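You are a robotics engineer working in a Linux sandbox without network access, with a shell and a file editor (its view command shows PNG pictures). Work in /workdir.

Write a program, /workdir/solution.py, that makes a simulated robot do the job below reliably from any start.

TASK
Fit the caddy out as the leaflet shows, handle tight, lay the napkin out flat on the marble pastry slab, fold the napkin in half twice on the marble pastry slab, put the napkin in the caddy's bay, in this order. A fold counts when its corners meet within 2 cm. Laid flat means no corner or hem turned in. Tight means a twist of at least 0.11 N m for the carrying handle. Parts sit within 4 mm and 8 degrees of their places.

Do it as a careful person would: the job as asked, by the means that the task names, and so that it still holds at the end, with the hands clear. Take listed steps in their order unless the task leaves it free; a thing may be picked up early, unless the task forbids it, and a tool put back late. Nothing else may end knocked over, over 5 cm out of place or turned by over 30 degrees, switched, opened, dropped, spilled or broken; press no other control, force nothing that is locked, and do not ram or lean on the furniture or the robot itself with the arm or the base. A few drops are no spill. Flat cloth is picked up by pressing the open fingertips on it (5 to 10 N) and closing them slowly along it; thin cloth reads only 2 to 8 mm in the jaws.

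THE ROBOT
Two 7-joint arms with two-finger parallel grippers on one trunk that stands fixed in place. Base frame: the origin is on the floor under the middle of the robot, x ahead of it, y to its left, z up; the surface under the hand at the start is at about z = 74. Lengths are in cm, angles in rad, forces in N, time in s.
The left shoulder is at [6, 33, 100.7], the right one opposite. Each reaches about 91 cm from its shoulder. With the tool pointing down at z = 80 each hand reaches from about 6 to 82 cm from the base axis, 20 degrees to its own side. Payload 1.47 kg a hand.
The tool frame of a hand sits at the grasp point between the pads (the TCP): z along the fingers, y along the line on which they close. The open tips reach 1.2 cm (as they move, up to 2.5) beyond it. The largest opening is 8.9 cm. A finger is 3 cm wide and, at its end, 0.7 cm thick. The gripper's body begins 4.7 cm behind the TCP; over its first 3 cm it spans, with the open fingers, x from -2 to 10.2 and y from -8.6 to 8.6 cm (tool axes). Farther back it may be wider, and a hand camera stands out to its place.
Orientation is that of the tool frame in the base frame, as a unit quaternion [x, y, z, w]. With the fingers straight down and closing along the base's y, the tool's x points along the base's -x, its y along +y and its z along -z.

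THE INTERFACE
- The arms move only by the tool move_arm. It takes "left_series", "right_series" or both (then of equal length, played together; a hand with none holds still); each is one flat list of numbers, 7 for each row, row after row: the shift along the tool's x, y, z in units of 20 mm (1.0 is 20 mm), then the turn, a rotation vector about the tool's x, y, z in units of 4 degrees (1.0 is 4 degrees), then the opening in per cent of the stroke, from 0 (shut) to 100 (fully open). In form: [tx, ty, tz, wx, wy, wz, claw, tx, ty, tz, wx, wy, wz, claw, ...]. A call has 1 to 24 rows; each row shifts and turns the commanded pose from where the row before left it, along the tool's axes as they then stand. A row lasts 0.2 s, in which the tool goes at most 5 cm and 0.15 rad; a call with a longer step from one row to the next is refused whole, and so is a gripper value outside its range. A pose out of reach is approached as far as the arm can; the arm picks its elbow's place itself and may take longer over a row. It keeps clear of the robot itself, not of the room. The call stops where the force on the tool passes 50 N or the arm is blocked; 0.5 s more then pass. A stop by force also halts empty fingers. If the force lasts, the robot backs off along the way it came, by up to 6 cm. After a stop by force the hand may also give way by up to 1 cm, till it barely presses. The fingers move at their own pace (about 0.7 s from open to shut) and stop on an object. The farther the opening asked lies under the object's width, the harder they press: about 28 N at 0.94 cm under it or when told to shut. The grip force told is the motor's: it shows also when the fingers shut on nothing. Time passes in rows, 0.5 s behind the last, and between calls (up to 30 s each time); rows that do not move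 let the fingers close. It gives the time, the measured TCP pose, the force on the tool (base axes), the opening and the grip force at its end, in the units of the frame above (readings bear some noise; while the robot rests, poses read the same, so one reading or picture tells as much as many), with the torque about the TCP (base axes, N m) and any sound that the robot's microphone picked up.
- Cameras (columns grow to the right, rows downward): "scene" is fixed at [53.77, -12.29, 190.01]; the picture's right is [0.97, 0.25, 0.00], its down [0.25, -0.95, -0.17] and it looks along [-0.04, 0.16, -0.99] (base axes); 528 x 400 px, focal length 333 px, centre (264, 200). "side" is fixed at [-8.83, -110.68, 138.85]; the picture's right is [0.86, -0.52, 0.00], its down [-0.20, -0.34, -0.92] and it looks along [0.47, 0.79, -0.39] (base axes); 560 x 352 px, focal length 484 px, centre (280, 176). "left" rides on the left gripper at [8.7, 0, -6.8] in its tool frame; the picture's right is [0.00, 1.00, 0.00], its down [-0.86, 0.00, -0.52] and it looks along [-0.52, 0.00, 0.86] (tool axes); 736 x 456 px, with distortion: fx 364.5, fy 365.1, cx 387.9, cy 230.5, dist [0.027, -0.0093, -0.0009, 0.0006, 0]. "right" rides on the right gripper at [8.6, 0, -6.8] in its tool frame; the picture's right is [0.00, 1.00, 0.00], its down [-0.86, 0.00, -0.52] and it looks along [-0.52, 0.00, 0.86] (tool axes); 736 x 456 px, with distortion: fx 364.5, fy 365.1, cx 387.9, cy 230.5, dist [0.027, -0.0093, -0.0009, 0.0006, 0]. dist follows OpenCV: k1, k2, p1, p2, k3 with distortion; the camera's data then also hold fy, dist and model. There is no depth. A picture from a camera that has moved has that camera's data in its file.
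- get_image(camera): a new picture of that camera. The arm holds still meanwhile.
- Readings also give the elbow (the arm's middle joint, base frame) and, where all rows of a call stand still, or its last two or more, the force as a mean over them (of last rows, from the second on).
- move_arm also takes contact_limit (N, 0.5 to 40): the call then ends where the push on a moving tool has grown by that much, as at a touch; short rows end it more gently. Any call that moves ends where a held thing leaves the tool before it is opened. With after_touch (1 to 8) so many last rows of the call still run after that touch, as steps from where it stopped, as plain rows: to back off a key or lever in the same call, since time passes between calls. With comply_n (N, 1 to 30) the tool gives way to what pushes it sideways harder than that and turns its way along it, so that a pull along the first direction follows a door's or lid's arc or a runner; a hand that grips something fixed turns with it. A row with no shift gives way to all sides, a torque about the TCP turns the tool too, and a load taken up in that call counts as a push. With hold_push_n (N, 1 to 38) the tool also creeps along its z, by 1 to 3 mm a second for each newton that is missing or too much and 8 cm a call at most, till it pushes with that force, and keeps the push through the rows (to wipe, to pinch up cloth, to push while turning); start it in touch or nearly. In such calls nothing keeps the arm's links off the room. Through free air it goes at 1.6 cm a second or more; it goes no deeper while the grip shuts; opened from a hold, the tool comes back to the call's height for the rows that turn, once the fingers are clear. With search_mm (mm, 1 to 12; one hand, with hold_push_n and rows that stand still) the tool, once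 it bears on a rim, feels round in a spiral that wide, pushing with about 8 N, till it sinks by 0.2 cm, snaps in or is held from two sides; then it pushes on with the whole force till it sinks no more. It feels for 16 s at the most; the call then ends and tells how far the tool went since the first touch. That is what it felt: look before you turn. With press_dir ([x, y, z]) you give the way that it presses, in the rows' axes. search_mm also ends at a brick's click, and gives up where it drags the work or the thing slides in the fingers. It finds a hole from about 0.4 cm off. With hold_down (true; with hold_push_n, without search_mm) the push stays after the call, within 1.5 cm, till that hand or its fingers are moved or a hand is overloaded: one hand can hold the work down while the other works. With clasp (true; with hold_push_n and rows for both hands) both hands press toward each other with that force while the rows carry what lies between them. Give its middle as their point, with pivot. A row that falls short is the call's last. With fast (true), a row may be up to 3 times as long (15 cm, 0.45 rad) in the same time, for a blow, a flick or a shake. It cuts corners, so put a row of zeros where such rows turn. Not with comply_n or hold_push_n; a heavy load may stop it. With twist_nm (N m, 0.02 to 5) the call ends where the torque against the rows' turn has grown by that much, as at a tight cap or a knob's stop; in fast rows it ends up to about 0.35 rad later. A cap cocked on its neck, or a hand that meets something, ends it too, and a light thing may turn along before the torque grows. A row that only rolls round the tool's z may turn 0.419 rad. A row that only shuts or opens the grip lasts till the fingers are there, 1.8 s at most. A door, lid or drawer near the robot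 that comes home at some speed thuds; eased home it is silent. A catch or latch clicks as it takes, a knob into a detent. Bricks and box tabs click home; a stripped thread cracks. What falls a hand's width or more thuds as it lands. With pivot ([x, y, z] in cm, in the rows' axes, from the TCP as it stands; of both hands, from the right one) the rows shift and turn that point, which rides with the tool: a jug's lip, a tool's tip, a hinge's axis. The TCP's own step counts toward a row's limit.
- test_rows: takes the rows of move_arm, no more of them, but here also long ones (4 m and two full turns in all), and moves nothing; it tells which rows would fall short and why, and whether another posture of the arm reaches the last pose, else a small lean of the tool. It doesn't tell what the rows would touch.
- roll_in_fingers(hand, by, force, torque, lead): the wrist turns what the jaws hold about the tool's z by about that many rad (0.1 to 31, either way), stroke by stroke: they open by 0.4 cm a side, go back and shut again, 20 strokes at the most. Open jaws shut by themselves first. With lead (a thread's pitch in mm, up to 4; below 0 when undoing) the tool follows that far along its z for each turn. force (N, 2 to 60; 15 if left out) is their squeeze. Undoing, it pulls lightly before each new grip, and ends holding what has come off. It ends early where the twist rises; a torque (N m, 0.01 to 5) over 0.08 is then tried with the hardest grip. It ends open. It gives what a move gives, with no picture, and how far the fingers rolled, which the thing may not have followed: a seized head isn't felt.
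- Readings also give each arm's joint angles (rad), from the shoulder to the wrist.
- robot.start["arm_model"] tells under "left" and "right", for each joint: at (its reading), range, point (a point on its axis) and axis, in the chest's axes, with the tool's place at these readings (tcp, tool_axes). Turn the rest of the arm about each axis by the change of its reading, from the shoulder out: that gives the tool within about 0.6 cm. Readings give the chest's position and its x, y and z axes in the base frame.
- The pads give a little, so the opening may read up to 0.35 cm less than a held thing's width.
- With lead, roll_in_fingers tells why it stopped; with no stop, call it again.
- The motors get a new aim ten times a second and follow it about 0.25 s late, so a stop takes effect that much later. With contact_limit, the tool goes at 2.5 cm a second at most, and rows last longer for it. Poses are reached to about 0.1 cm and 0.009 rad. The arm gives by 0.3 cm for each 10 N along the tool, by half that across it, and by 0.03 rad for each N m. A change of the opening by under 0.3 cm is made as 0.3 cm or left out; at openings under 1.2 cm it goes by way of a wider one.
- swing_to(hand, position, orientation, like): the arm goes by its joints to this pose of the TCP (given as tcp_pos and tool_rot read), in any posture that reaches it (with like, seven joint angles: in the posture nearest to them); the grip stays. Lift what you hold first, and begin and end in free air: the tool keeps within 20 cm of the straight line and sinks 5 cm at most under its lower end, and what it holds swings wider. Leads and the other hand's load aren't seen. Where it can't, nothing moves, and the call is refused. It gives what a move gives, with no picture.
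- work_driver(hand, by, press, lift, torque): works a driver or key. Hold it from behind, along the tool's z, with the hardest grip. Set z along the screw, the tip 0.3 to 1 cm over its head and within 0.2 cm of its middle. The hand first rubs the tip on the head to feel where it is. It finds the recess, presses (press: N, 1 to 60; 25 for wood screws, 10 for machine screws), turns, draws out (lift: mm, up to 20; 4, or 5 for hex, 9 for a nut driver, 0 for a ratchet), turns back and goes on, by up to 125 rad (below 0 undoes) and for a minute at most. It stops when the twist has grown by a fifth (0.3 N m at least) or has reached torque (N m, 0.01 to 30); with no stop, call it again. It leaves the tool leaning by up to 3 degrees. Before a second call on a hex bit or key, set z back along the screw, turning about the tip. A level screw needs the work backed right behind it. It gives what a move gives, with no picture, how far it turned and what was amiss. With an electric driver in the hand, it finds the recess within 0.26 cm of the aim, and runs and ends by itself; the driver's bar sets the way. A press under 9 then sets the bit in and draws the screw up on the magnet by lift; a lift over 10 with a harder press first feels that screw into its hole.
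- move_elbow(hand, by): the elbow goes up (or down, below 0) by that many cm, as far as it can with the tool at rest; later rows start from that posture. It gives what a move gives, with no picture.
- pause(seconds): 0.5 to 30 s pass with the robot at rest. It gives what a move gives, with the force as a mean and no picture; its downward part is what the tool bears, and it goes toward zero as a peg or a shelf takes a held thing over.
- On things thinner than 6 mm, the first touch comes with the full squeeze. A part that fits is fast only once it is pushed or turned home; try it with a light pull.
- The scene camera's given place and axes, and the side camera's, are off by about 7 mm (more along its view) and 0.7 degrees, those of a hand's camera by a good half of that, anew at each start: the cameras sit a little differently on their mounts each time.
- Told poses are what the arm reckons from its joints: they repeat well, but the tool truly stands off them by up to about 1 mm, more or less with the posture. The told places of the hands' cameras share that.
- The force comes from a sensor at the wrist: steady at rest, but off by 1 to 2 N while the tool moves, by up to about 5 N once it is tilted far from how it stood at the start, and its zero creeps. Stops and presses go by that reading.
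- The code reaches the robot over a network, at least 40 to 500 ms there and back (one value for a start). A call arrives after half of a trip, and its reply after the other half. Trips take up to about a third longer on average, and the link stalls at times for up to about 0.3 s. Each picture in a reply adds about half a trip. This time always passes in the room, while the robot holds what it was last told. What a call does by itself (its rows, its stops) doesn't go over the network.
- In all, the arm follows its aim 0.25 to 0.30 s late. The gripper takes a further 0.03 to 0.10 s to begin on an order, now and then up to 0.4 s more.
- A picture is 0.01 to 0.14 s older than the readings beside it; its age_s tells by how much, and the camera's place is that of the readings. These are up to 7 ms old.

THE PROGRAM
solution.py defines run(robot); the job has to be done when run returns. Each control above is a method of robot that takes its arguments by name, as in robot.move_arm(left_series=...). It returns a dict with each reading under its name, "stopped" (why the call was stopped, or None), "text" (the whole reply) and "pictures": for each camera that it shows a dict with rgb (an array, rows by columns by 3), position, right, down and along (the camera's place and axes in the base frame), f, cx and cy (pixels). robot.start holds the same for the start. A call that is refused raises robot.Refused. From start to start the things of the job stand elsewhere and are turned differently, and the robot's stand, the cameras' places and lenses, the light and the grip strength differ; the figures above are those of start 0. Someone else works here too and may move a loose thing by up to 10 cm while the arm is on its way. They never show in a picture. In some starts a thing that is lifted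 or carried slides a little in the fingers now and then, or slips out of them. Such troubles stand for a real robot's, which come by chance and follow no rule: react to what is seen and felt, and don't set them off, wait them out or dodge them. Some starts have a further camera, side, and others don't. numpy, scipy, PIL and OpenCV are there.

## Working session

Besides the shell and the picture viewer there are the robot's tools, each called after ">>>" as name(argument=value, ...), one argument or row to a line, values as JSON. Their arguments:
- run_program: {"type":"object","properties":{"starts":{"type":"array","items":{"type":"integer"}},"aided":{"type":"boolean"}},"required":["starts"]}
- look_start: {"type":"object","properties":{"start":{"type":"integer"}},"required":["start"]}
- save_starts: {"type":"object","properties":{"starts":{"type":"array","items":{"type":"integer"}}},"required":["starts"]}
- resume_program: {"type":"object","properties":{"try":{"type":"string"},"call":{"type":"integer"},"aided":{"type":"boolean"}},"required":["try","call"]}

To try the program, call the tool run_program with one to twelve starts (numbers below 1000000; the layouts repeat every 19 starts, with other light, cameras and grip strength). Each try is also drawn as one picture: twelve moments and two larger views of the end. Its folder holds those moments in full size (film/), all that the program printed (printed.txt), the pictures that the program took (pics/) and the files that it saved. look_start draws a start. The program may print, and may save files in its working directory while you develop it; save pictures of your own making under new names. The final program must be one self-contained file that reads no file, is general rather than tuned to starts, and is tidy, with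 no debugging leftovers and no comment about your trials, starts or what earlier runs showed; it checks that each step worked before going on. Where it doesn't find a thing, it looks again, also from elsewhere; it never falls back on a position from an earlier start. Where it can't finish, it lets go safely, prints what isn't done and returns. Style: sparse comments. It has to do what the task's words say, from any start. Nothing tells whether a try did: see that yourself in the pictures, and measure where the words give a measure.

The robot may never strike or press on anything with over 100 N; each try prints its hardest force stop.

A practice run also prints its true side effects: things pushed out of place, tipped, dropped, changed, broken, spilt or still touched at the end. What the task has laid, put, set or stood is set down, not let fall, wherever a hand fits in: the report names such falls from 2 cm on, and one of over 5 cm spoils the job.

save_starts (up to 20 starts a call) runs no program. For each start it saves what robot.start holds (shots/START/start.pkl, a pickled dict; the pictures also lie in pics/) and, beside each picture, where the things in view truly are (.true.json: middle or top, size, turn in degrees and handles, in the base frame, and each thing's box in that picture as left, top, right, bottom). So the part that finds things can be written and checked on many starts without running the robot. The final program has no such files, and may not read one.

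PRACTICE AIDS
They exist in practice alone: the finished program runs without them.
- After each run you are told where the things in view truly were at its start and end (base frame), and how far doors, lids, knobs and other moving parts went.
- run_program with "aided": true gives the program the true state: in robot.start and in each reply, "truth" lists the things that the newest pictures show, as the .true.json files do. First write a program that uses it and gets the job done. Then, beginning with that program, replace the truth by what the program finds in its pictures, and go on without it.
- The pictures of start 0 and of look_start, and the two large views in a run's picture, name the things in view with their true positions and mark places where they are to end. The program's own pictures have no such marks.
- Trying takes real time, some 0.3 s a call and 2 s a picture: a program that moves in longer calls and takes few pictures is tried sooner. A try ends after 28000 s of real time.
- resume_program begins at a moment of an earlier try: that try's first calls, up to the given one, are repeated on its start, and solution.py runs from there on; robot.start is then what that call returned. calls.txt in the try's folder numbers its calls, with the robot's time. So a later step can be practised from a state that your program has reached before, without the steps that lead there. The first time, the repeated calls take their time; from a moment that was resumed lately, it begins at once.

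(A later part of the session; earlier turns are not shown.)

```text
truly, at the end (base frame, cm): table caddy middle [35.1, 9.4, 75.9], turned 0.0 degrees; salt shaker middle [25.0, 20.6, 78.9], turned -121.0 degrees; pepper shaker middle [29.8, 20.6, 78.9], turned -114.0 degrees; toothpick holder middle [39.0, 20.7, 78.7], turned 102.0 degrees; mustard pot middle [44.4, 20.7, 77.7], turned -136.0 degrees; mustard pot lid middle [44.5, 20.7, 80.5], turned 155.0 degrees; carrying handle middle [34.7, 20.7, 81.3], turned -131.0 degrees; napkin middle [34.2, 6.2, 75.9], its own corners [[42.6, -1.6, 75.8], [41.6, -1.3, 75.7], [42.3, -1.6, 76.8], [42.4, -1.3, 76.0]], 27% lying open; marble pastry slab top [44.5, -24.5, 74.0], turned 90.0 degrees; caddy's bay top [35.1, 6.5, 75.6], turned 0.0 degrees; handle block middle [47.2, 38.5, 75.8], turned -92.0 degrees; small maple board middle [36.3, 21.6, 74.5], turned -92.0 degrees
173 s: the handle is in its place
195 s: the salt shaker is in its place
222 s: the pepper shaker does not sit in its place
246 s: the pepper shaker is in its place
283 s: the toothpick holder is in its place
306 s: the mustard pot is in its place
327 s: the lid is in its place
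339 s: the napkin shows 26% of its area, folds: 0
339 s: next move: turn
371 s: the napkin shows 27% of its area, folds: 0
371 s: next move: chord
427 s: the napkin shows 62% of its area, folds: 0
427 s: next move: turn
450 s: the napkin shows 54% of its area, folds: 0
450 s: next move: chord
498 s: the napkin shows 68% of its area, folds: 0
498 s: next move: hem
530 s: next move: stroke
548 s: next move: stroke
564 s: the napkin shows 98% of its area, folds: 0
564 s: next move: half
609 s: next move: stroke
637 s: the napkin shows 49% of its area, folds: 1
637 s: the corners seem to meet within 1.8 cm
637 s: next move: stroke
653 s: the napkin shows 49% of its area, folds: 1
653 s: the corners seem to meet within 2.8 cm
653 s: next move: hem
689 s: next move: stroke
708 s: next move: stroke
731 s: the napkin shows 90% of its area, folds: 0
731 s: next move: hem
761 s: next move: stroke
784 s: stopped in row 17 (right hand): the arm was blocked; the commanded pose is now the measured one
794 s: the napkin shows 101% of its area, folds: 0
794 s: next move: half
832 s: next move: stroke
854 s: the napkin shows 50% of its area, folds: 1
854 s: the corners seem to meet within 0.6 cm
854 s: next move: slide
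877 s: the napkin shows 47% of its area, folds: 1
877 s: next move: fold
905 s: the napkin shows 26% of its area, folds: 2
905 s: the corners seem to meet within 0.6 cm
905 s: next move: touch
921 s: the corner feels 0.6 mm thicker than the middle
921 s: next move: slide
941 s: the napkin shows 25% of its area, folds: 2
951 s: next move: stow
990 s: the napkin shows 26% of its area, folds: 2
990 s: the corners seem to meet within 1.1 cm
990 s: next move: touch
1006 s: the corner feels 0.8 mm thicker than the middle
1014 s: the job is done

start 1017: the program ran to its end; ended at 2323 s after 1008 calls; force stops 0; side effects: none; picture: runs/067_start1017/film.png
truly, at the start (base frame, cm): table caddy middle [44.9, 5.1, 75.9], turned 20.0 degrees; salt shaker middle [31.3, 25.6, 78.3], turned -162.0 degrees; pepper shaker middle [57.3, 27.7, 78.3], turned -134.0 degrees; toothpick holder middle [41.1, 28.5, 78.1], turned -86.0 degrees; mustard pot middle [32.0, 35.7, 77.1], turned 109.0 degrees; mustard pot lid middle [49.0, 29.6, 76.3], turned -86.0 degrees; carrying handle middle [54.6, 36.3, 81.1], turned -86.0 degrees; napkin middle [57.7, -35.4, 76.2], its own corners [[54.6, -42.1, 74.1], [51.0, -31.8, 74.1], [68.0, -31.4, 74.1], [69.6, -43.5, 74.1]], 27% lying open; marble pastry slab top [49.5, -29.5, 74.0], turned 90.0 degrees; caddy's bay top [45.9, 2.3, 75.6], turned 20.0 degrees; small maple board middle [45.4, 18.3, 74.5], turned -86.0 degrees; handle block middle [54.6, 36.3, 75.8], turned -86.0 degrees; caddy leaflet middle [80.2, 7.3, 87.3], turned -104.0 degrees
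truly, at the end (base frame, cm): table caddy middle [45.0, 5.1, 75.9], turned 20.0 degrees; salt shaker middle [31.8, 12.2, 78.9], turned 153.0 degrees; pepper shaker middle [36.2, 13.9, 78.9], turned 79.0 degrees; toothpick holder middle [44.9, 17.0, 78.7], turned 23.0 degrees; mustard pot middle [49.9, 18.8, 77.7], turned 86.0 degrees; mustard pot lid middle [49.9, 18.8, 80.5], turned -101.0 degrees; carrying handle middle [40.8, 15.5, 81.3], turned -129.0 degrees; napkin middle [44.9, 2.0, 75.9], its own corners [[50.4, 11.7, 75.7], [50.1, 12.2, 75.7], [50.0, 12.2, 76.7], [49.8, 11.6, 75.6]], 26% lying open; marble pastry slab top [49.5, -29.5, 74.0], turned 90.0 degrees; caddy's bay top [46.0, 2.3, 75.6], turned 20.0 degrees; handle block middle [54.5, 36.2, 75.8], turned -86.0 degrees; small maple board middle [45.4, 18.3, 74.5], turned -86.0 degrees
chord
1148 s: the napkin shows 84% of its area, folds: 0
1148 s: next move: hem
1181 s: next move: stroke
1202 s: the napkin shows 100% of its area, folds: 0
1202 s: next move: half
1241 s: next move: stroke
1271 s: the napkin shows 50% of its area, folds: 1
1271 s: the corners seem to meet within 3.5 cm
1271 s: next move: hem
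1307 s: next move: stroke
1329 s: the napkin shows 81% of its area, folds: 0
1329 s: next move: hem
1362 s: next move: stroke
1385 s: the napkin shows 82% of its area, folds: 0
1385 s: next move: part
1430 s: the napkin shows 59% of its area, folds: 0
1430 s: next move: turn
1467 s: the napkin shows 54% of its area, folds: 0
1467 s: next move: chord
1520 s: the napkin shows 63% of its area, folds: 0
1520 s: next move: tip
1560 s: the napkin shows 46% of its area, folds: 0
1560 s: next move: chord
1617 s: the napkin shows 78% of its area, folds: 0
1617 s: next move: hem
1654 s: next move: stroke
1683 s: the napkin shows 89% of its area, folds: 0
1683 s: next move: hem
1715 s: next move: stroke
1738 s: the napkin shows 90% of its area, folds: 0
1738 s: next move: stroke
1751 s: next move: stroke
1764 s: next move: stroke
1780 s: the napkin shows 90% of its area, folds: 0
1780 s: next move: hem
1811 s: next move: stroke
1841 s: the napkin shows 88% of its area, folds: 0
1841 s: next move: hem
1874 s: next move: stroke
1895 s: next move: stroke
1917 s: the napkin shows 87% of its area, folds: 0
1917 s: next move: stroke
1937 s: next move: stroke
1956 s: next move: stroke
1980 s: the napkin shows 97% of its area, folds: 0
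1980 s: next move: stroke
2004 s: the napkin shows 98% of its area, folds: 0
2004 s: next move: hem
2035 s: next move: stroke
2059 s: next move: stroke
2080 s: the napkin shows 101% of its area, folds: 0
2080 s: next move: half
2120 s: next move: stroke
2143 s: the napkin shows 51% of its area, folds: 1
2143 s: the corners seem to meet within 1.3 cm
2143 s: next move: slide
2165 s: the napkin shows 49% of its area, folds: 1
2165 s: next move: fold
2194 s: the napkin shows 25% of its area, folds: 2
2194 s: the corners seem to meet within 0.8 cm
2194 s: next move: touch
2210 s: the corner feels 0.7 mm thicker than the middle
2210 s: next move: slide
2231 s: the napkin shows 25% of its area, folds: 2
2240 s: next move: stow
2286 s: the napkin shows 26% of its area, folds: 2
2286 s: the corners seem to meet within 1.4 cm
2286 s: next move: touch
2302 s: the corner feels 0.6 mm thicker than the middle
2319 s: the job is done

start 1018: the program ran to its end; ended at 819 s after 372 calls; force stops 0; side effects: none; picture: runs/067_start1018/film.png
truly, at the start (base frame, cm): table caddy middle [48.3, 10.1, 75.9], turned -94.0 degrees; salt shaker middle [35.5, 30.5, 78.3], turned -22.0 degrees; pepper shaker middle [40.8, 35.9, 78.3], turned -22.0 degrees; toothpick holder middle [46.0, 28.3, 78.1], turned -94.0 degrees; mustard pot middle [49.4, 36.4, 77.1], turned 69.0 degrees; mustard pot lid middle [54.0, 28.2, 76.3], turned -94.0 degrees; carrying handle middle [60.4, 34.0, 81.1], turned -94.0 degrees; napkin middle [64.8, -32.9, 76.1], its own corners [[60.6, -39.6, 74.1], [58.1, -28.6, 74.2], [75.2, -28.1, 74.1], [74.3, -43.3, 74.1]], 26% lying open; marble pastry slab top [54.5, -29.5, 74.0], turned 90.0 degrees; caddy's bay top [45.4, 10.2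, 75.6], turned -94.0 degrees; small maple board middle [48.8, 17.5, 74.5], turned -94.0 degrees; handle block middle [60.4, 34.0, 75.8], turned -94.0 degrees; caddy leaflet middle [82.3, 6.8, 87.3], turned -102.0 degrees
truly, at the end (base frame, cm): table caddy middle [48.3, 10.0, 75.9], turned -94.0 degrees; salt shaker middle [60.3, 19.1, 78.9], turned -52.0 degrees; pepper shaker middle [59.9, 14.5, 78.9], turned 106.0 degrees; toothpick holder middle [59.4, 5.3, 78.7], turned 63.0 degrees; mustard pot middle [58.9, -0.2, 77.7], turned 14.0 degrees; mustard pot lid middle [58.9, -0.2, 80.5], turned -123.0 degrees; carrying handle middle [59.6, 9.7, 81.3], turned -126.0 degrees; napkin middle [46.1, 11.6, 75.9], its own corners [[38.1, 3.5, 75.9], [38.5, 3.7, 75.6], [39.0, 4.8, 75.7], [39.4, 3.1, 75.8]], 24% lying open; marble pastry slab top [54.5, -29.5, 74.0], turned 90.0 degrees; caddy's bay top [45.4, 10.2, 75.6], turned -94.0 degrees; handle block middle [60.4, 34.0, 75.8], turned -94.0 degrees; small maple board middle [48.8, 17.5, 74.5], turned -94.0 degrees
177 s: the handle is in its place
202 s: the salt shaker is in its place
229 s: the pepper shaker is in its place
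273 s: the toothpick holder is in its place
298 s: the mustard pot is in its place
321 s: the lid is in its place
345 s: the napkin shows 26% of its area, folds: 0
345 s: next move: turn
373 s: the napkin shows 27% of its area, folds: 0
373 s: next move: chord
431 s: the napkin shows 49% of its area, folds: 0
431 s: next move: turn
457 s: the napkin shows 47% of its area, folds: 0
457 s: next move: part
509 s: the napkin shows 64% of its area, folds: 0
509 s: next move: hem
544 s: next move: stroke
575 s: the napkin shows 100% of its area, folds: 0
575 s: next move: half
611 s: next move: stroke
633 s: the napkin shows 50% of its area, folds: 1
633 s: the corners seem to meet within 1.0 cm
633 s: next move: slide
657 s: the napkin shows 49% of its area, folds: 1
657 s: next move: fold
694 s: the napkin shows 25% of its area, folds: 2
694 s: the corners seem to meet within 0.9 cm
694 s: next move: touch
711 s: the corner feels 0.8 mm thicker than the middle
711 s: next move: slide
732 s: the napkin shows 25% of its area, folds: 2
742 s: next move: stow
789 s: the napkin shows 26% of its area, folds: 2
789 s: the corners seem to meet within 1.1 cm
789 s: next move: touch
806 s: the corner feels 0.3 mm thicker than the middle
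815 s: the job is done

start 1019: the program ran to its end; ended at 955 s after 474 calls; force stops 0; side effects: none; picture: runs/067_start1019/film.png
truly, at the start (base frame, cm): table caddy middle [40.6, 22.9, 75.9], turned -80.0 degrees; salt shaker middle [41.0, 47.6, 78.3], turned 129.0 degrees; pepper shaker middle [24.9, 47.6, 78.3], turned -71.0 degrees; toothpick holder middle [35.7, 40.3, 78.1], turned 139.0 degrees; mustard pot middle [34.4, 47.2, 77.1], turned -80.0 degrees; mustard pot lid middle [41.9, 41.9, 76.3], turned -80.0 degrees; carrying handle middle [46.8, 49.0, 81.1], turned -80.0 degrees; napkin middle [61.8, -22.0, 75.9], its own corners [[59.6, -29.9, 74.1], [53.8, -21.3, 74.1], [71.2, -15.5, 74.1], [76.1, -23.8, 74.1]], 26% lying open; marble pastry slab top [44.5, -14.5, 74.0], turned 90.0 degrees; caddy's bay top [37.7, 22.4, 75.6], turned -80.0 degrees; small maple board middle [39.3, 30.3, 74.5], turned -80.0 degrees; handle block middle [46.8, 49.0, 75.8], turned -80.0 degrees; caddy leaflet middle [74.6, 29.6, 87.3], turned -76.0 degrees
truly, at the end (base frame, cm): table caddy middle [40.3, 23.8, 75.9], turned -79.0 degrees; salt shaker middle [60.2, 46.1, 75.7], turned 13.0 degrees; pepper shaker middle [24.9, 47.5, 78.3], turned -71.0 degrees; toothpick holder middle [35.7, 40.3, 78.1], turned 139.0 degrees; mustard pot middle [34.4, 47.1, 77.1], turned -80.0 degrees; mustard pot lid middle [41.9, 41.8, 76.3], turned -80.0 degrees; carrying handle middle [51.3, 26.4, 81.3], turned 165.0 degrees; napkin middle [61.8, -22.0, 75.9], its own corners [[59.6, -29.9, 74.1], [53.8, -21.3, 74.1], [71.2, -15.5, 74.1], [76.1, -23.8, 74.1]], 26% lying open; marble pastry slab top [44.5, -14.5, 74.0], turned 90.0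 degrees; caddy's bay top [37.5, 23.3, 75.6], turned -79.0 degrees; handle block middle [46.6, 48.9, 75.8], turned -81.0 degrees; small maple board middle [39.4, 30.2, 74.5], turned -80.0 degrees; caddy leaflet middle [75.1, 29.6, 87.3], turned -77.0 degrees
292 s: the handle does not go in
337 s: the fingers met something
392 s: the handle needs another grip
606 s: the handle is not tight
732 s: the handle is in its place
746 s: stopped in row 6 (left hand): the held thing left the tool; the commanded pose is now the measured one
787 s: the fingers met something
830 s: the fingers met something
874 s: the fingers met something
918 s: the fingers met something
949 s: stopped, as there is no room to take the salt shaker; not done: fit the caddy out; lay out, fold and stow the napkin; look the caddy over

start 1020: the program ran to its end; ended at 925 s after 451 calls; force stops 0; side effects: none; picture: runs/067_start1020/film.png
truly, at the start (base frame, cm): table caddy middle [38.2, 18.2, 75.9], turned -92.0 degrees; salt shaker middle [27.1, 38.0, 78.3], turned -102.0 degrees; pepper shaker middle [29.9, 45.7, 78.3], turned -101.0 degrees; toothpick holder middle [34.4, 34.3, 78.1], turned -14.0 degrees; mustard pot middle [42.8, 45.9, 77.1], turned -163.0 degrees; mustard pot lid middle [43.1, 36.6, 76.3], turned -92.0 degrees; carrying handle middle [49.3, 42.7, 81.1], turned -92.0 degrees; napkin middle [59.8, -32.1, 75.9], its own corners [[57.9, -40.1, 74.1], [50.7, -32.3, 74.1], [65.8, -21.3, 74.1], [75.0, -34.1, 74.1]], 28% lying open; marble pastry slab top [44.5, -19.5, 74.0], turned 90.0 degrees; caddy's bay top [35.3, 18.3, 75.6], turned -92.0 degrees; small maple board middle [38.4, 25.7, 74.5], turned -92.0 degrees; handle block middle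 [49.3, 42.7, 75.8], turned -92.0 degrees; caddy leaflet middle [71.5, 14.4, 87.3], turned -92.0 degrees
truly, at the end (base frame, cm): table caddy middle [38.0, 18.4, 75.9], turned -91.0 degrees; salt shaker middle [49.4, 28.2, 78.9], turned -116.0 degrees; pepper shaker middle [49.4, 23.5, 78.9], turned -100.0 degrees; toothpick holder middle [49.1, 14.3, 78.7], turned -171.0 degrees; mustard pot middle [49.0, 8.8, 77.7], turned 137.0 degrees; mustard pot lid middle [49.0, 8.9, 80.5], turned -129.0 degrees; carrying handle middle [49.3, 18.6, 81.3], turned -129.0 degrees; napkin middle [35.9, 19.6, 75.9], its own corners [[43.6, 11.6, 76.8], [43.6, 11.7, 75.8], [43.8, 11.7, 75.7], [43.1, 12.0, 75.6]], 24% lying open; marble pastry slab top [44.5, -19.5, 74.0], turned 90.0 degrees; caddy's bay top [35.1, 18.4, 75.6], turned -91.0 degrees; handle block middle [49.3, 42.7, 75.8], turned -91.0 degrees; small maple board middle [38.4, 25.7, 74.5], turned -91.0 degrees
185 s: the handle is in its place
206 s: the salt shaker is in its place
228 s: the pepper shaker is in its place
252 s: the toothpick holder is in its place
275 s: the mustard pot is in its place
295 s: the lid is in its place
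309 s: the napkin shows 28% of its area, folds: 0
309 s: next move: turn
340 s: the napkin shows 29% of its area, folds: 0
340 s: next move: chord
398 s: the napkin shows 61% of its area, folds: 0
398 s: next move: part
438 s: the napkin shows 75% of its area, folds: 0
438 s: next move: hem
467 s: next move: stroke
489 s: stopped in row 17 (right hand): the arm was blocked; the commanded pose is now the measured one
503 s: the napkin shows 93% of its area, folds: 0
503 s: next move: stroke
514 s: next move: stroke
530 s: next move: stroke
549 s: the napkin shows 93% of its area, folds: 0
549 s: next move: hem
578 s: next move: stroke
610 s: the napkin shows 99% of its area, folds: 0
610 s: next move: stroke
634 s: the napkin shows 98% of its area, folds: 0
634 s: next move: hem
662 s: next move: stroke
684 s: stopped in row 17 (right hand): the arm was blocked; the commanded pose is now the measured one
694 s: the napkin shows 101% of its area, folds: 0
694 s: next move: half
731 s: next move: stroke
758 s: the napkin shows 50% of its area, folds: 1
758 s: the corners seem to meet within 0.8 cm
758 s: next move: slide
778 s: the napkin shows 49% of its area, folds: 1
778 s: next move: fold
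803 s: the napkin shows 25% of its area, folds: 2
803 s: the corners seem to meet within 0.6 cm
803 s: next move: touch
822 s: the corner feels 0.8 mm thicker than the middle
822 s: next move: slide
846 s: the napkin shows 25% of its area, folds: 2
855 s: next move: stow
898 s: the napkin shows 27% of its area, folds: 2
898 s: the corners seem to meet within 1.3 cm
898 s: next move: touch
915 s: the corner feels 0.5 mm thicker than the middle
921 s: the job is done

start 1021: the program ran to its end; ended at 978 s after 428 calls; force stops 0; side effects: none; picture: runs/067_start1021/film.png
truly, at the start (base frame, cm): table caddy middle [38.6, 19.2, 75.9], turned 13.0 degrees; salt shaker middle [38.2, 49.7, 78.3], turned 101.0 degrees; pepper shaker middle [24.3, 47.6, 78.3], turned 57.0 degrees; toothpick holder middle [50.0, 40.3, 78.1], turned 29.0 degrees; mustard pot middle [31.2, 48.4, 77.1], turned -142.0 degrees; mustard pot lid middle [43.0, 41.5, 76.3], turned -90.0 degrees; carrying handle middle [49.0, 47.7, 81.1], turned -90.0 degrees; napkin middle [55.6, -21.2, 76.0], its own corners [[53.0, -27.9, 74.1], [48.3, -19.3, 74.1], [66.0, -17.5, 74.1], [64.4, -31.9, 74.1]], 28% lying open; marble pastry slab top [44.5, -14.5, 74.0], turned 90.0 degrees; caddy's bay top [39.3, 16.4, 75.6], turned 13.0 degrees; handle block middle [49.0, 47.7, 75.8], turned -90.0 degrees
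truly, at the end (base frame, cm): table caddy middle [38.8, 19.4, 75.9], turned 13.0 degrees; salt shaker middle [26.5, 28.1, 78.9], turned 63.0 degrees; pepper shaker middle [31.2, 29.2, 78.9], turned -40.0 degrees; toothpick holder middle [40.1, 31.2, 78.7], turned 81.0 degrees; mustard pot middle [45.3, 32.4, 77.7], turned -157.0 degrees; mustard pot lid middle [45.4, 32.4, 80.5], turned -105.0 degrees; carrying handle middle [35.9, 30.3, 81.3], turned -98.0 degrees; napkin middle [40.7, 17.5, 75.9], its own corners [[31.4, 23.9, 75.7], [32.0, 23.9, 75.7], [31.7, 24.2, 76.4], [31.4, 23.8, 76.2]], 26% lying open; marble pastry slab top [44.5, -14.5, 74.0], turned 90.0 degrees; caddy's bay top [39.4, 16.5, 75.6], turned 13.0 degrees; handle block middle [49.0, 47.7, 75.8], turned -90.0 degrees; small maple board middle [38.5, 30.5, 74.5], turned -90.0 degrees; caddy leaflet middle [67.1, 25.3, 87.3], turned -92.0 degrees
196 s: the handle is in its place
224 s: the salt shaker is in its place
254 s: the pepper shaker does not sit in its place
283 s: the pepper shaker is in its place
311 s: the toothpick holder is in its place
339 s: the mustard pot is in its place
362 s: the lid is in its place
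376 s: the napkin shows 28% of its area, folds: 0
376 s: next move: turn
402 s: the napkin shows 32% of its area, folds: 0
402 s: next move: chord
459 s: the napkin shows 77% of its area, folds: 0
459 s: next move: part
516 s: the napkin shows 83% of its area, folds: 0
516 s: next move: hem
552 s: next move: stroke
578 s: the napkin shows 90% of its area, folds: 0
578 s: next move: hem
616 s: next move: stroke
639 s: the napkin shows 89% of its area, folds: 0
639 s: next move: stroke
660 s: next move: stroke
682 s: next move: stroke
716 s: the napkin shows 100% of its area, folds: 0
716 s: next move: half
759 s: next move: stroke
792 s: the napkin shows 50% of its area, folds: 1
792 s: the corners seem to meet within 0.7 cm
792 s: next move: slide
816 s: the napkin shows 49% of its area, folds: 1
816 s: next move: fold
846 s: the napkin shows 26% of its area, folds: 2
846 s: the corners seem to meet within 0.6 cm
846 s: next move: touch
864 s: the corner feels 0.9 mm thicker than the middle
864 s: next move: slide
887 s: the napkin shows 25% of its area, folds: 2
898 s: next move: stow
948 s: the napkin shows 25% of its area, folds: 2
948 s: the corners seem to meet within 1.2 cm
948 s: next move: touch
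967 s: the corner feels 0.9 mm thicker than the middle
973 s: the job is done

start 1022: the program ran to its end; ended at 1705 s after 710 calls; force stops 0; side effects: none; picture: runs/067_start1022/film.png
truly, at the start (base frame, cm): table caddy middle [53.6, 9.5, 75.9], turned 94.0 degrees; salt shaker middle [47.3, 39.7, 78.3], turned -95.0 degrees; pepper shaker middle [66.3, 31.5, 78.3], turned 93.0 degrees; toothpick holder middle [53.0, 27.4, 78.1], turned 171.0 degrees; mustard pot middle [54.8, 40.1, 77.1], turned -76.0 degrees; mustard pot lid middle [58.0, 32.4, 76.3], turned -89.0 degrees; carrying handle middle [63.8, 38.7, 81.1], turned -89.0 degrees; napkin middle [72.0, -31.6, 76.1], its own corners [[70.2, -39.1, 74.1], [64.5, -30.5, 74.2], [80.4, -25.0, 74.1], [83.6, -37.1, 74.1]], 27% lying open; marble pastry slab top [59.5, -24.5, 74.0], turned 90.0 degrees; caddy's bay top [56.4, 9.6, 75.6], turned 94.0 degrees; small maple board middle [53.8, 21.3, 74.5], turned -89.0 degrees; handle block middle [63.8, 38.7, 75.8], turned -89.0 degrees; caddy leaflet middle [83.3, 23.7, 87.3], turned -96.0 degrees
truly, at the end (base frame, cm): table caddy middle [53.6, 9.4, 75.9], turned 94.0 degrees; salt shaker middle [43.0, -1.4, 78.9], turned -170.0 degrees; pepper shaker middle [42.8, 3.4, 78.9], turned -80.0 degrees; toothpick holder middle [42.1, 12.6, 78.7], turned -39.0 degrees; mustard pot middle [41.8, 18.0, 77.7], turned -107.0 degrees; mustard pot lid middle [41.8, 18.1, 80.5], turned -112.0 degrees; carrying handle middle [42.4, 8.2, 81.3], turned -134.0 degrees; napkin middle [56.6, 11.2, 75.9], its own corners [[49.4, 2.6, 76.7], [50.1, 2.2, 76.6], [50.7, 2.3, 76.0], [50.3, 2.3, 76.3]], 26% lying open; marble pastry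 slab top [59.5, -24.5, 74.0], turned 90.0 degrees; caddy's bay top [56.5, 9.6, 75.6], turned 94.0 degrees; handle block middle [63.8, 38.7, 75.8], turned -89.0 degrees; small maple board middle [53.8, 21.3, 74.5], turned -89.0 degrees
20 s: next move: turn
551 s: the napkin shows 42% of its area, folds: 0
551 s: next move: chord
624 s: the napkin shows 68% of its area, folds: 0
624 s: next move: chord
649 s: the fingers missed the napkin
658 s: the napkin shows 73% of its area, folds: 0
658 s: next move: chord
714 s: the napkin shows 85% of its area, folds: 0
714 s: next move: hem
750 s: next move: stroke
768 s: next move: stroke
791 s: the napkin shows 96% of its area, folds: 0
791 s: next move: stroke
804 s: next move: stroke
837 s: the napkin shows 96% of its area, folds: 0
837 s: next move: hem
867 s: next move: stroke
890 s: next move: stroke
909 s: the napkin shows 99% of its area, folds: 0
909 s: next move: half
950 s: next move: stroke
973 s: the napkin shows 51% of its area, folds: 1
973 s: the corners seem to meet within 1.6 cm
973 s: next move: stroke
991 s: the napkin shows 51% of its area, folds: 1
991 s: the corners seem to meet within 2.0 cm
991 s: next move: hem
1026 s: next move: stroke
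1051 s: the napkin shows 44% of its area, folds: 0
1051 s: next move: turn
1076 s: the napkin shows 44% of its area, folds: 0
1076 s: next move: chord
1138 s: the napkin shows 68% of its area, folds: 0
1138 s: next move: chord
1190 s: the napkin shows 52% of its area, folds: 0
1190 s: next move: turn
1214 s: the napkin shows 52% of its area, folds: 0
1214 s: next move: part
1261 s: the napkin shows 57% of its area, folds: 0
1261 s: next move: turn
1288 s: the napkin shows 53% of its area, folds: 0
1288 s: next move: chord
1339 s: the napkin shows 73% of its area, folds: 0
1339 s: next move: hem
1377 s: next move: stroke
1396 s: next move: stroke
1431 s: the napkin shows 99% of its area, folds: 0
1431 s: next move: stroke
1447 s: the napkin shows 99% of its area, folds: 0
1447 s: next move: half
1489 s: next move: stroke
1510 s: the napkin shows 50% of its area, folds: 1
1510 s: the corners seem to meet within 0.9 cm
1510 s: next move: slide
1535 s: the napkin shows 49% of its area, folds: 1
1535 s: next move: fold
1576 s: the napkin shows 26% of its area, folds: 2
1576 s: the corners seem to meet within 0.9 cm
1576 s: next move: touch
1593 s: the corner feels 0.9 mm thicker than the middle
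1593 s: next move: slide
1614 s: the napkin shows 25% of its area, folds: 2
1625 s: next move: stow
1674 s: the napkin shows 26% of its area, folds: 2
1674 s: the corners seem to meet within 1.6 cm
1674 s: next move: touch
1692 s: the corner feels 0.6 mm thicker than the middle
1700 s: the job is done

start 1023: the program ran to its end; ended at 1764 s after 1088 calls; force stops 0; side effects: none; picture: runs/067_start1023/film.png
truly, at the start (base frame, cm): table caddy middle [40.4, 9.4, 75.9], turned -81.0 degrees; salt shaker middle [40.2, 35.6, 78.3], turned -103.0 degrees; pepper shaker middle [24.0, 28.4, 78.3], turned -59.0 degrees; toothpick holder middle [34.1, 26.6, 78.1], turned -81.0 degrees; mustard pot middle [32.1, 35.7, 77.1], turned 132.0 degrees; mustard pot lid middle [40.1, 28.1, 76.3], turned 27.0 degrees; carrying handle middle [46.9, 35.5, 81.1], turned -81.0 degrees; napkin middle [60.4, -38.0, 75.9], its own corners [[58.6, -47.2, 74.1], [52.5, -35.7, 74.1], [67.3, -26.1, 74.1], [75.4, -39.7, 74.1]], 29% lying open; marble pastry slab top [44.5, -29.5, 74.0], turned 90.0 degrees; caddy's bay top [37.6, 9.0, 75.6], turned -81.0 degrees; small maple board middle [39.2, 16.8, 74.5], turned -81.0 degrees; handle block middle [46.9, 35.5, 75.8], turned -81.0 degrees; caddy leaflet middle [72.5, 6.1, 87.3], turned -94.0 degrees
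truly, at the end (base frame, cm): table caddy middle [40.8, 9.3, 75.9], turned -81.0 degrees; salt shaker middle [50.4, 20.9, 78.9], turned -143.0 degrees; pepper shaker middle [51.3, 14.8, 79.2], turned 132.0 degrees; toothpick holder middle [34.3, 26.6, 78.1], turned -81.0 degrees; mustard pot middle [32.3, 35.7, 77.1], turned 132.0 degrees; mustard pot lid middle [40.2, 28.0, 76.3], turned 27.0 degrees; carrying handle middle [51.9, 11.4, 81.3], turned -124.0 degrees; napkin middle [60.4, -38.0, 75.9], its own corners [[58.6, -47.2, 74.1], [52.5, -35.7, 74.1], [67.3, -26.1, 74.1], [75.4, -39.7, 74.1]], 29% lying open; marble pastry slab top [44.5, -29.5, 74.0], turned 90.0 degrees; caddy's bay top [37.9, 8.9, 75.6], turned -81.0 degrees; handle block middle [47.0, 35.4, 75.8], turned -81.0 degrees; small maple board middle [39.4, 16.8, 74.5], turned -81.0 degrees
165 s: the handle is in its place
185 s: the salt shaker is in its place
196 s: stopped in row 8 (left hand): the held thing left the tool; the commanded pose is now the measured one
377 s: the pepper shaker does not go in
576 s: the pepper shaker does not go in
774 s: the pepper shaker does not go in
1050 s: the pepper shaker does not go in
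1286 s: the pepper shaker does not go in
1556 s: the pepper shaker does not sit in its place
1588 s: the pepper shaker is not where it was
1755 s: stopped, as the pepper shaker was not found; not done: fit the caddy out; lay out, fold and stow the napkin; look the caddy over

start 1024: the program ran to its end; ended at 704 s after 377 calls; force stops 0; side effects: none; picture: runs/067_start1024/film.png
truly, at the start (base frame, cm): table caddy middle [39.2, 23.1, 75.9], turned -87.0 degrees; salt shaker middle [25.7, 41.8, 78.3], turned 148.0 degrees; pepper shaker middle [26.8, 47.5, 78.3], turned -87.0 degrees; toothpick holder middle [48.7, 41.2, 78.1], turned -33.0 degrees; mustard pot middle [41.5, 50.8, 77.1], turned 110.0 degrees; mustard pot lid middle [34.0, 41.1, 76.3], turned 124.0 degrees; carrying handle middle [48.3, 48.4, 81.1], turned -87.0 degrees; napkin middle [59.1, -23.6, 75.9], its own corners [[55.8, -31.0, 74.1], [51.7, -20.7, 74.2], [68.5, -17.6, 74.1], [69.9, -32.3, 74.1]], 28% lying open; marble pastry slab top [44.5, -14.5, 74.0], turned 90.0 degrees; caddy's bay top [36.3, 23.0, 75.6], turned -87.0 degrees; small maple board middle [38.8, 30.6, 74.5], turned -87.0 degrees; handle block middle [48.3, 48.4, 75.8], turned -87.0 degrees; caddy leaflet middle [74.1, 31.0, 87.3], turned -104.0 degrees
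truly, at the end (base frame, cm): table caddy middle [39.0, 23.2, 75.9], turned -87.0 degrees; salt shaker middle [25.8, 41.8, 78.3], turned 148.0 degrees; pepper shaker middle [26.9, 47.5, 78.3], turned -87.0 degrees; toothpick holder middle [48.7, 41.2, 78.1], turned -33.0 degrees; mustard pot middle [41.5, 50.8, 77.1], turned 110.0 degrees; mustard pot lid middle [34.0, 41.1, 76.3], turned 124.0 degrees; carrying handle middle [36.1, 22.8, 76.7], turned -70.0 degrees; napkin middle [59.1, -23.6, 75.9], its own corners [[55.8, -31.0, 74.1], [51.7, -20.7, 74.2], [68.5, -17.6, 74.1], [69.9, -32.3, 74.1]], 28% lying open; marble pastry slab top [44.5, -14.5, 74.0], turned 90.0 degrees; caddy's bay top [36.1, 23.1, 75.6], turned -87.0 degrees; handle block middle [48.1, 48.3, 75.8], turned -87.0 degrees; small maple board middle [38.8, 30.6, 74.5], turned -87.0 degrees; caddy leaflet middle [74.1, 31.0, 87.3], turned -104.0 degrees
270 s: the handle does not go in
324 s: the handle needs another grip
366 s: the fingers met something
412 s: the fingers met something
458 s: the fingers met something
503 s: the fingers met something
548 s: the fingers met something
594 s: the fingers met something
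639 s: the fingers met something
684 s: the fingers met something
700 s: stopped, as the handle could not be put in its place; not done: fit the caddy out; lay out, fold and stow the napkin; look the caddy over
```

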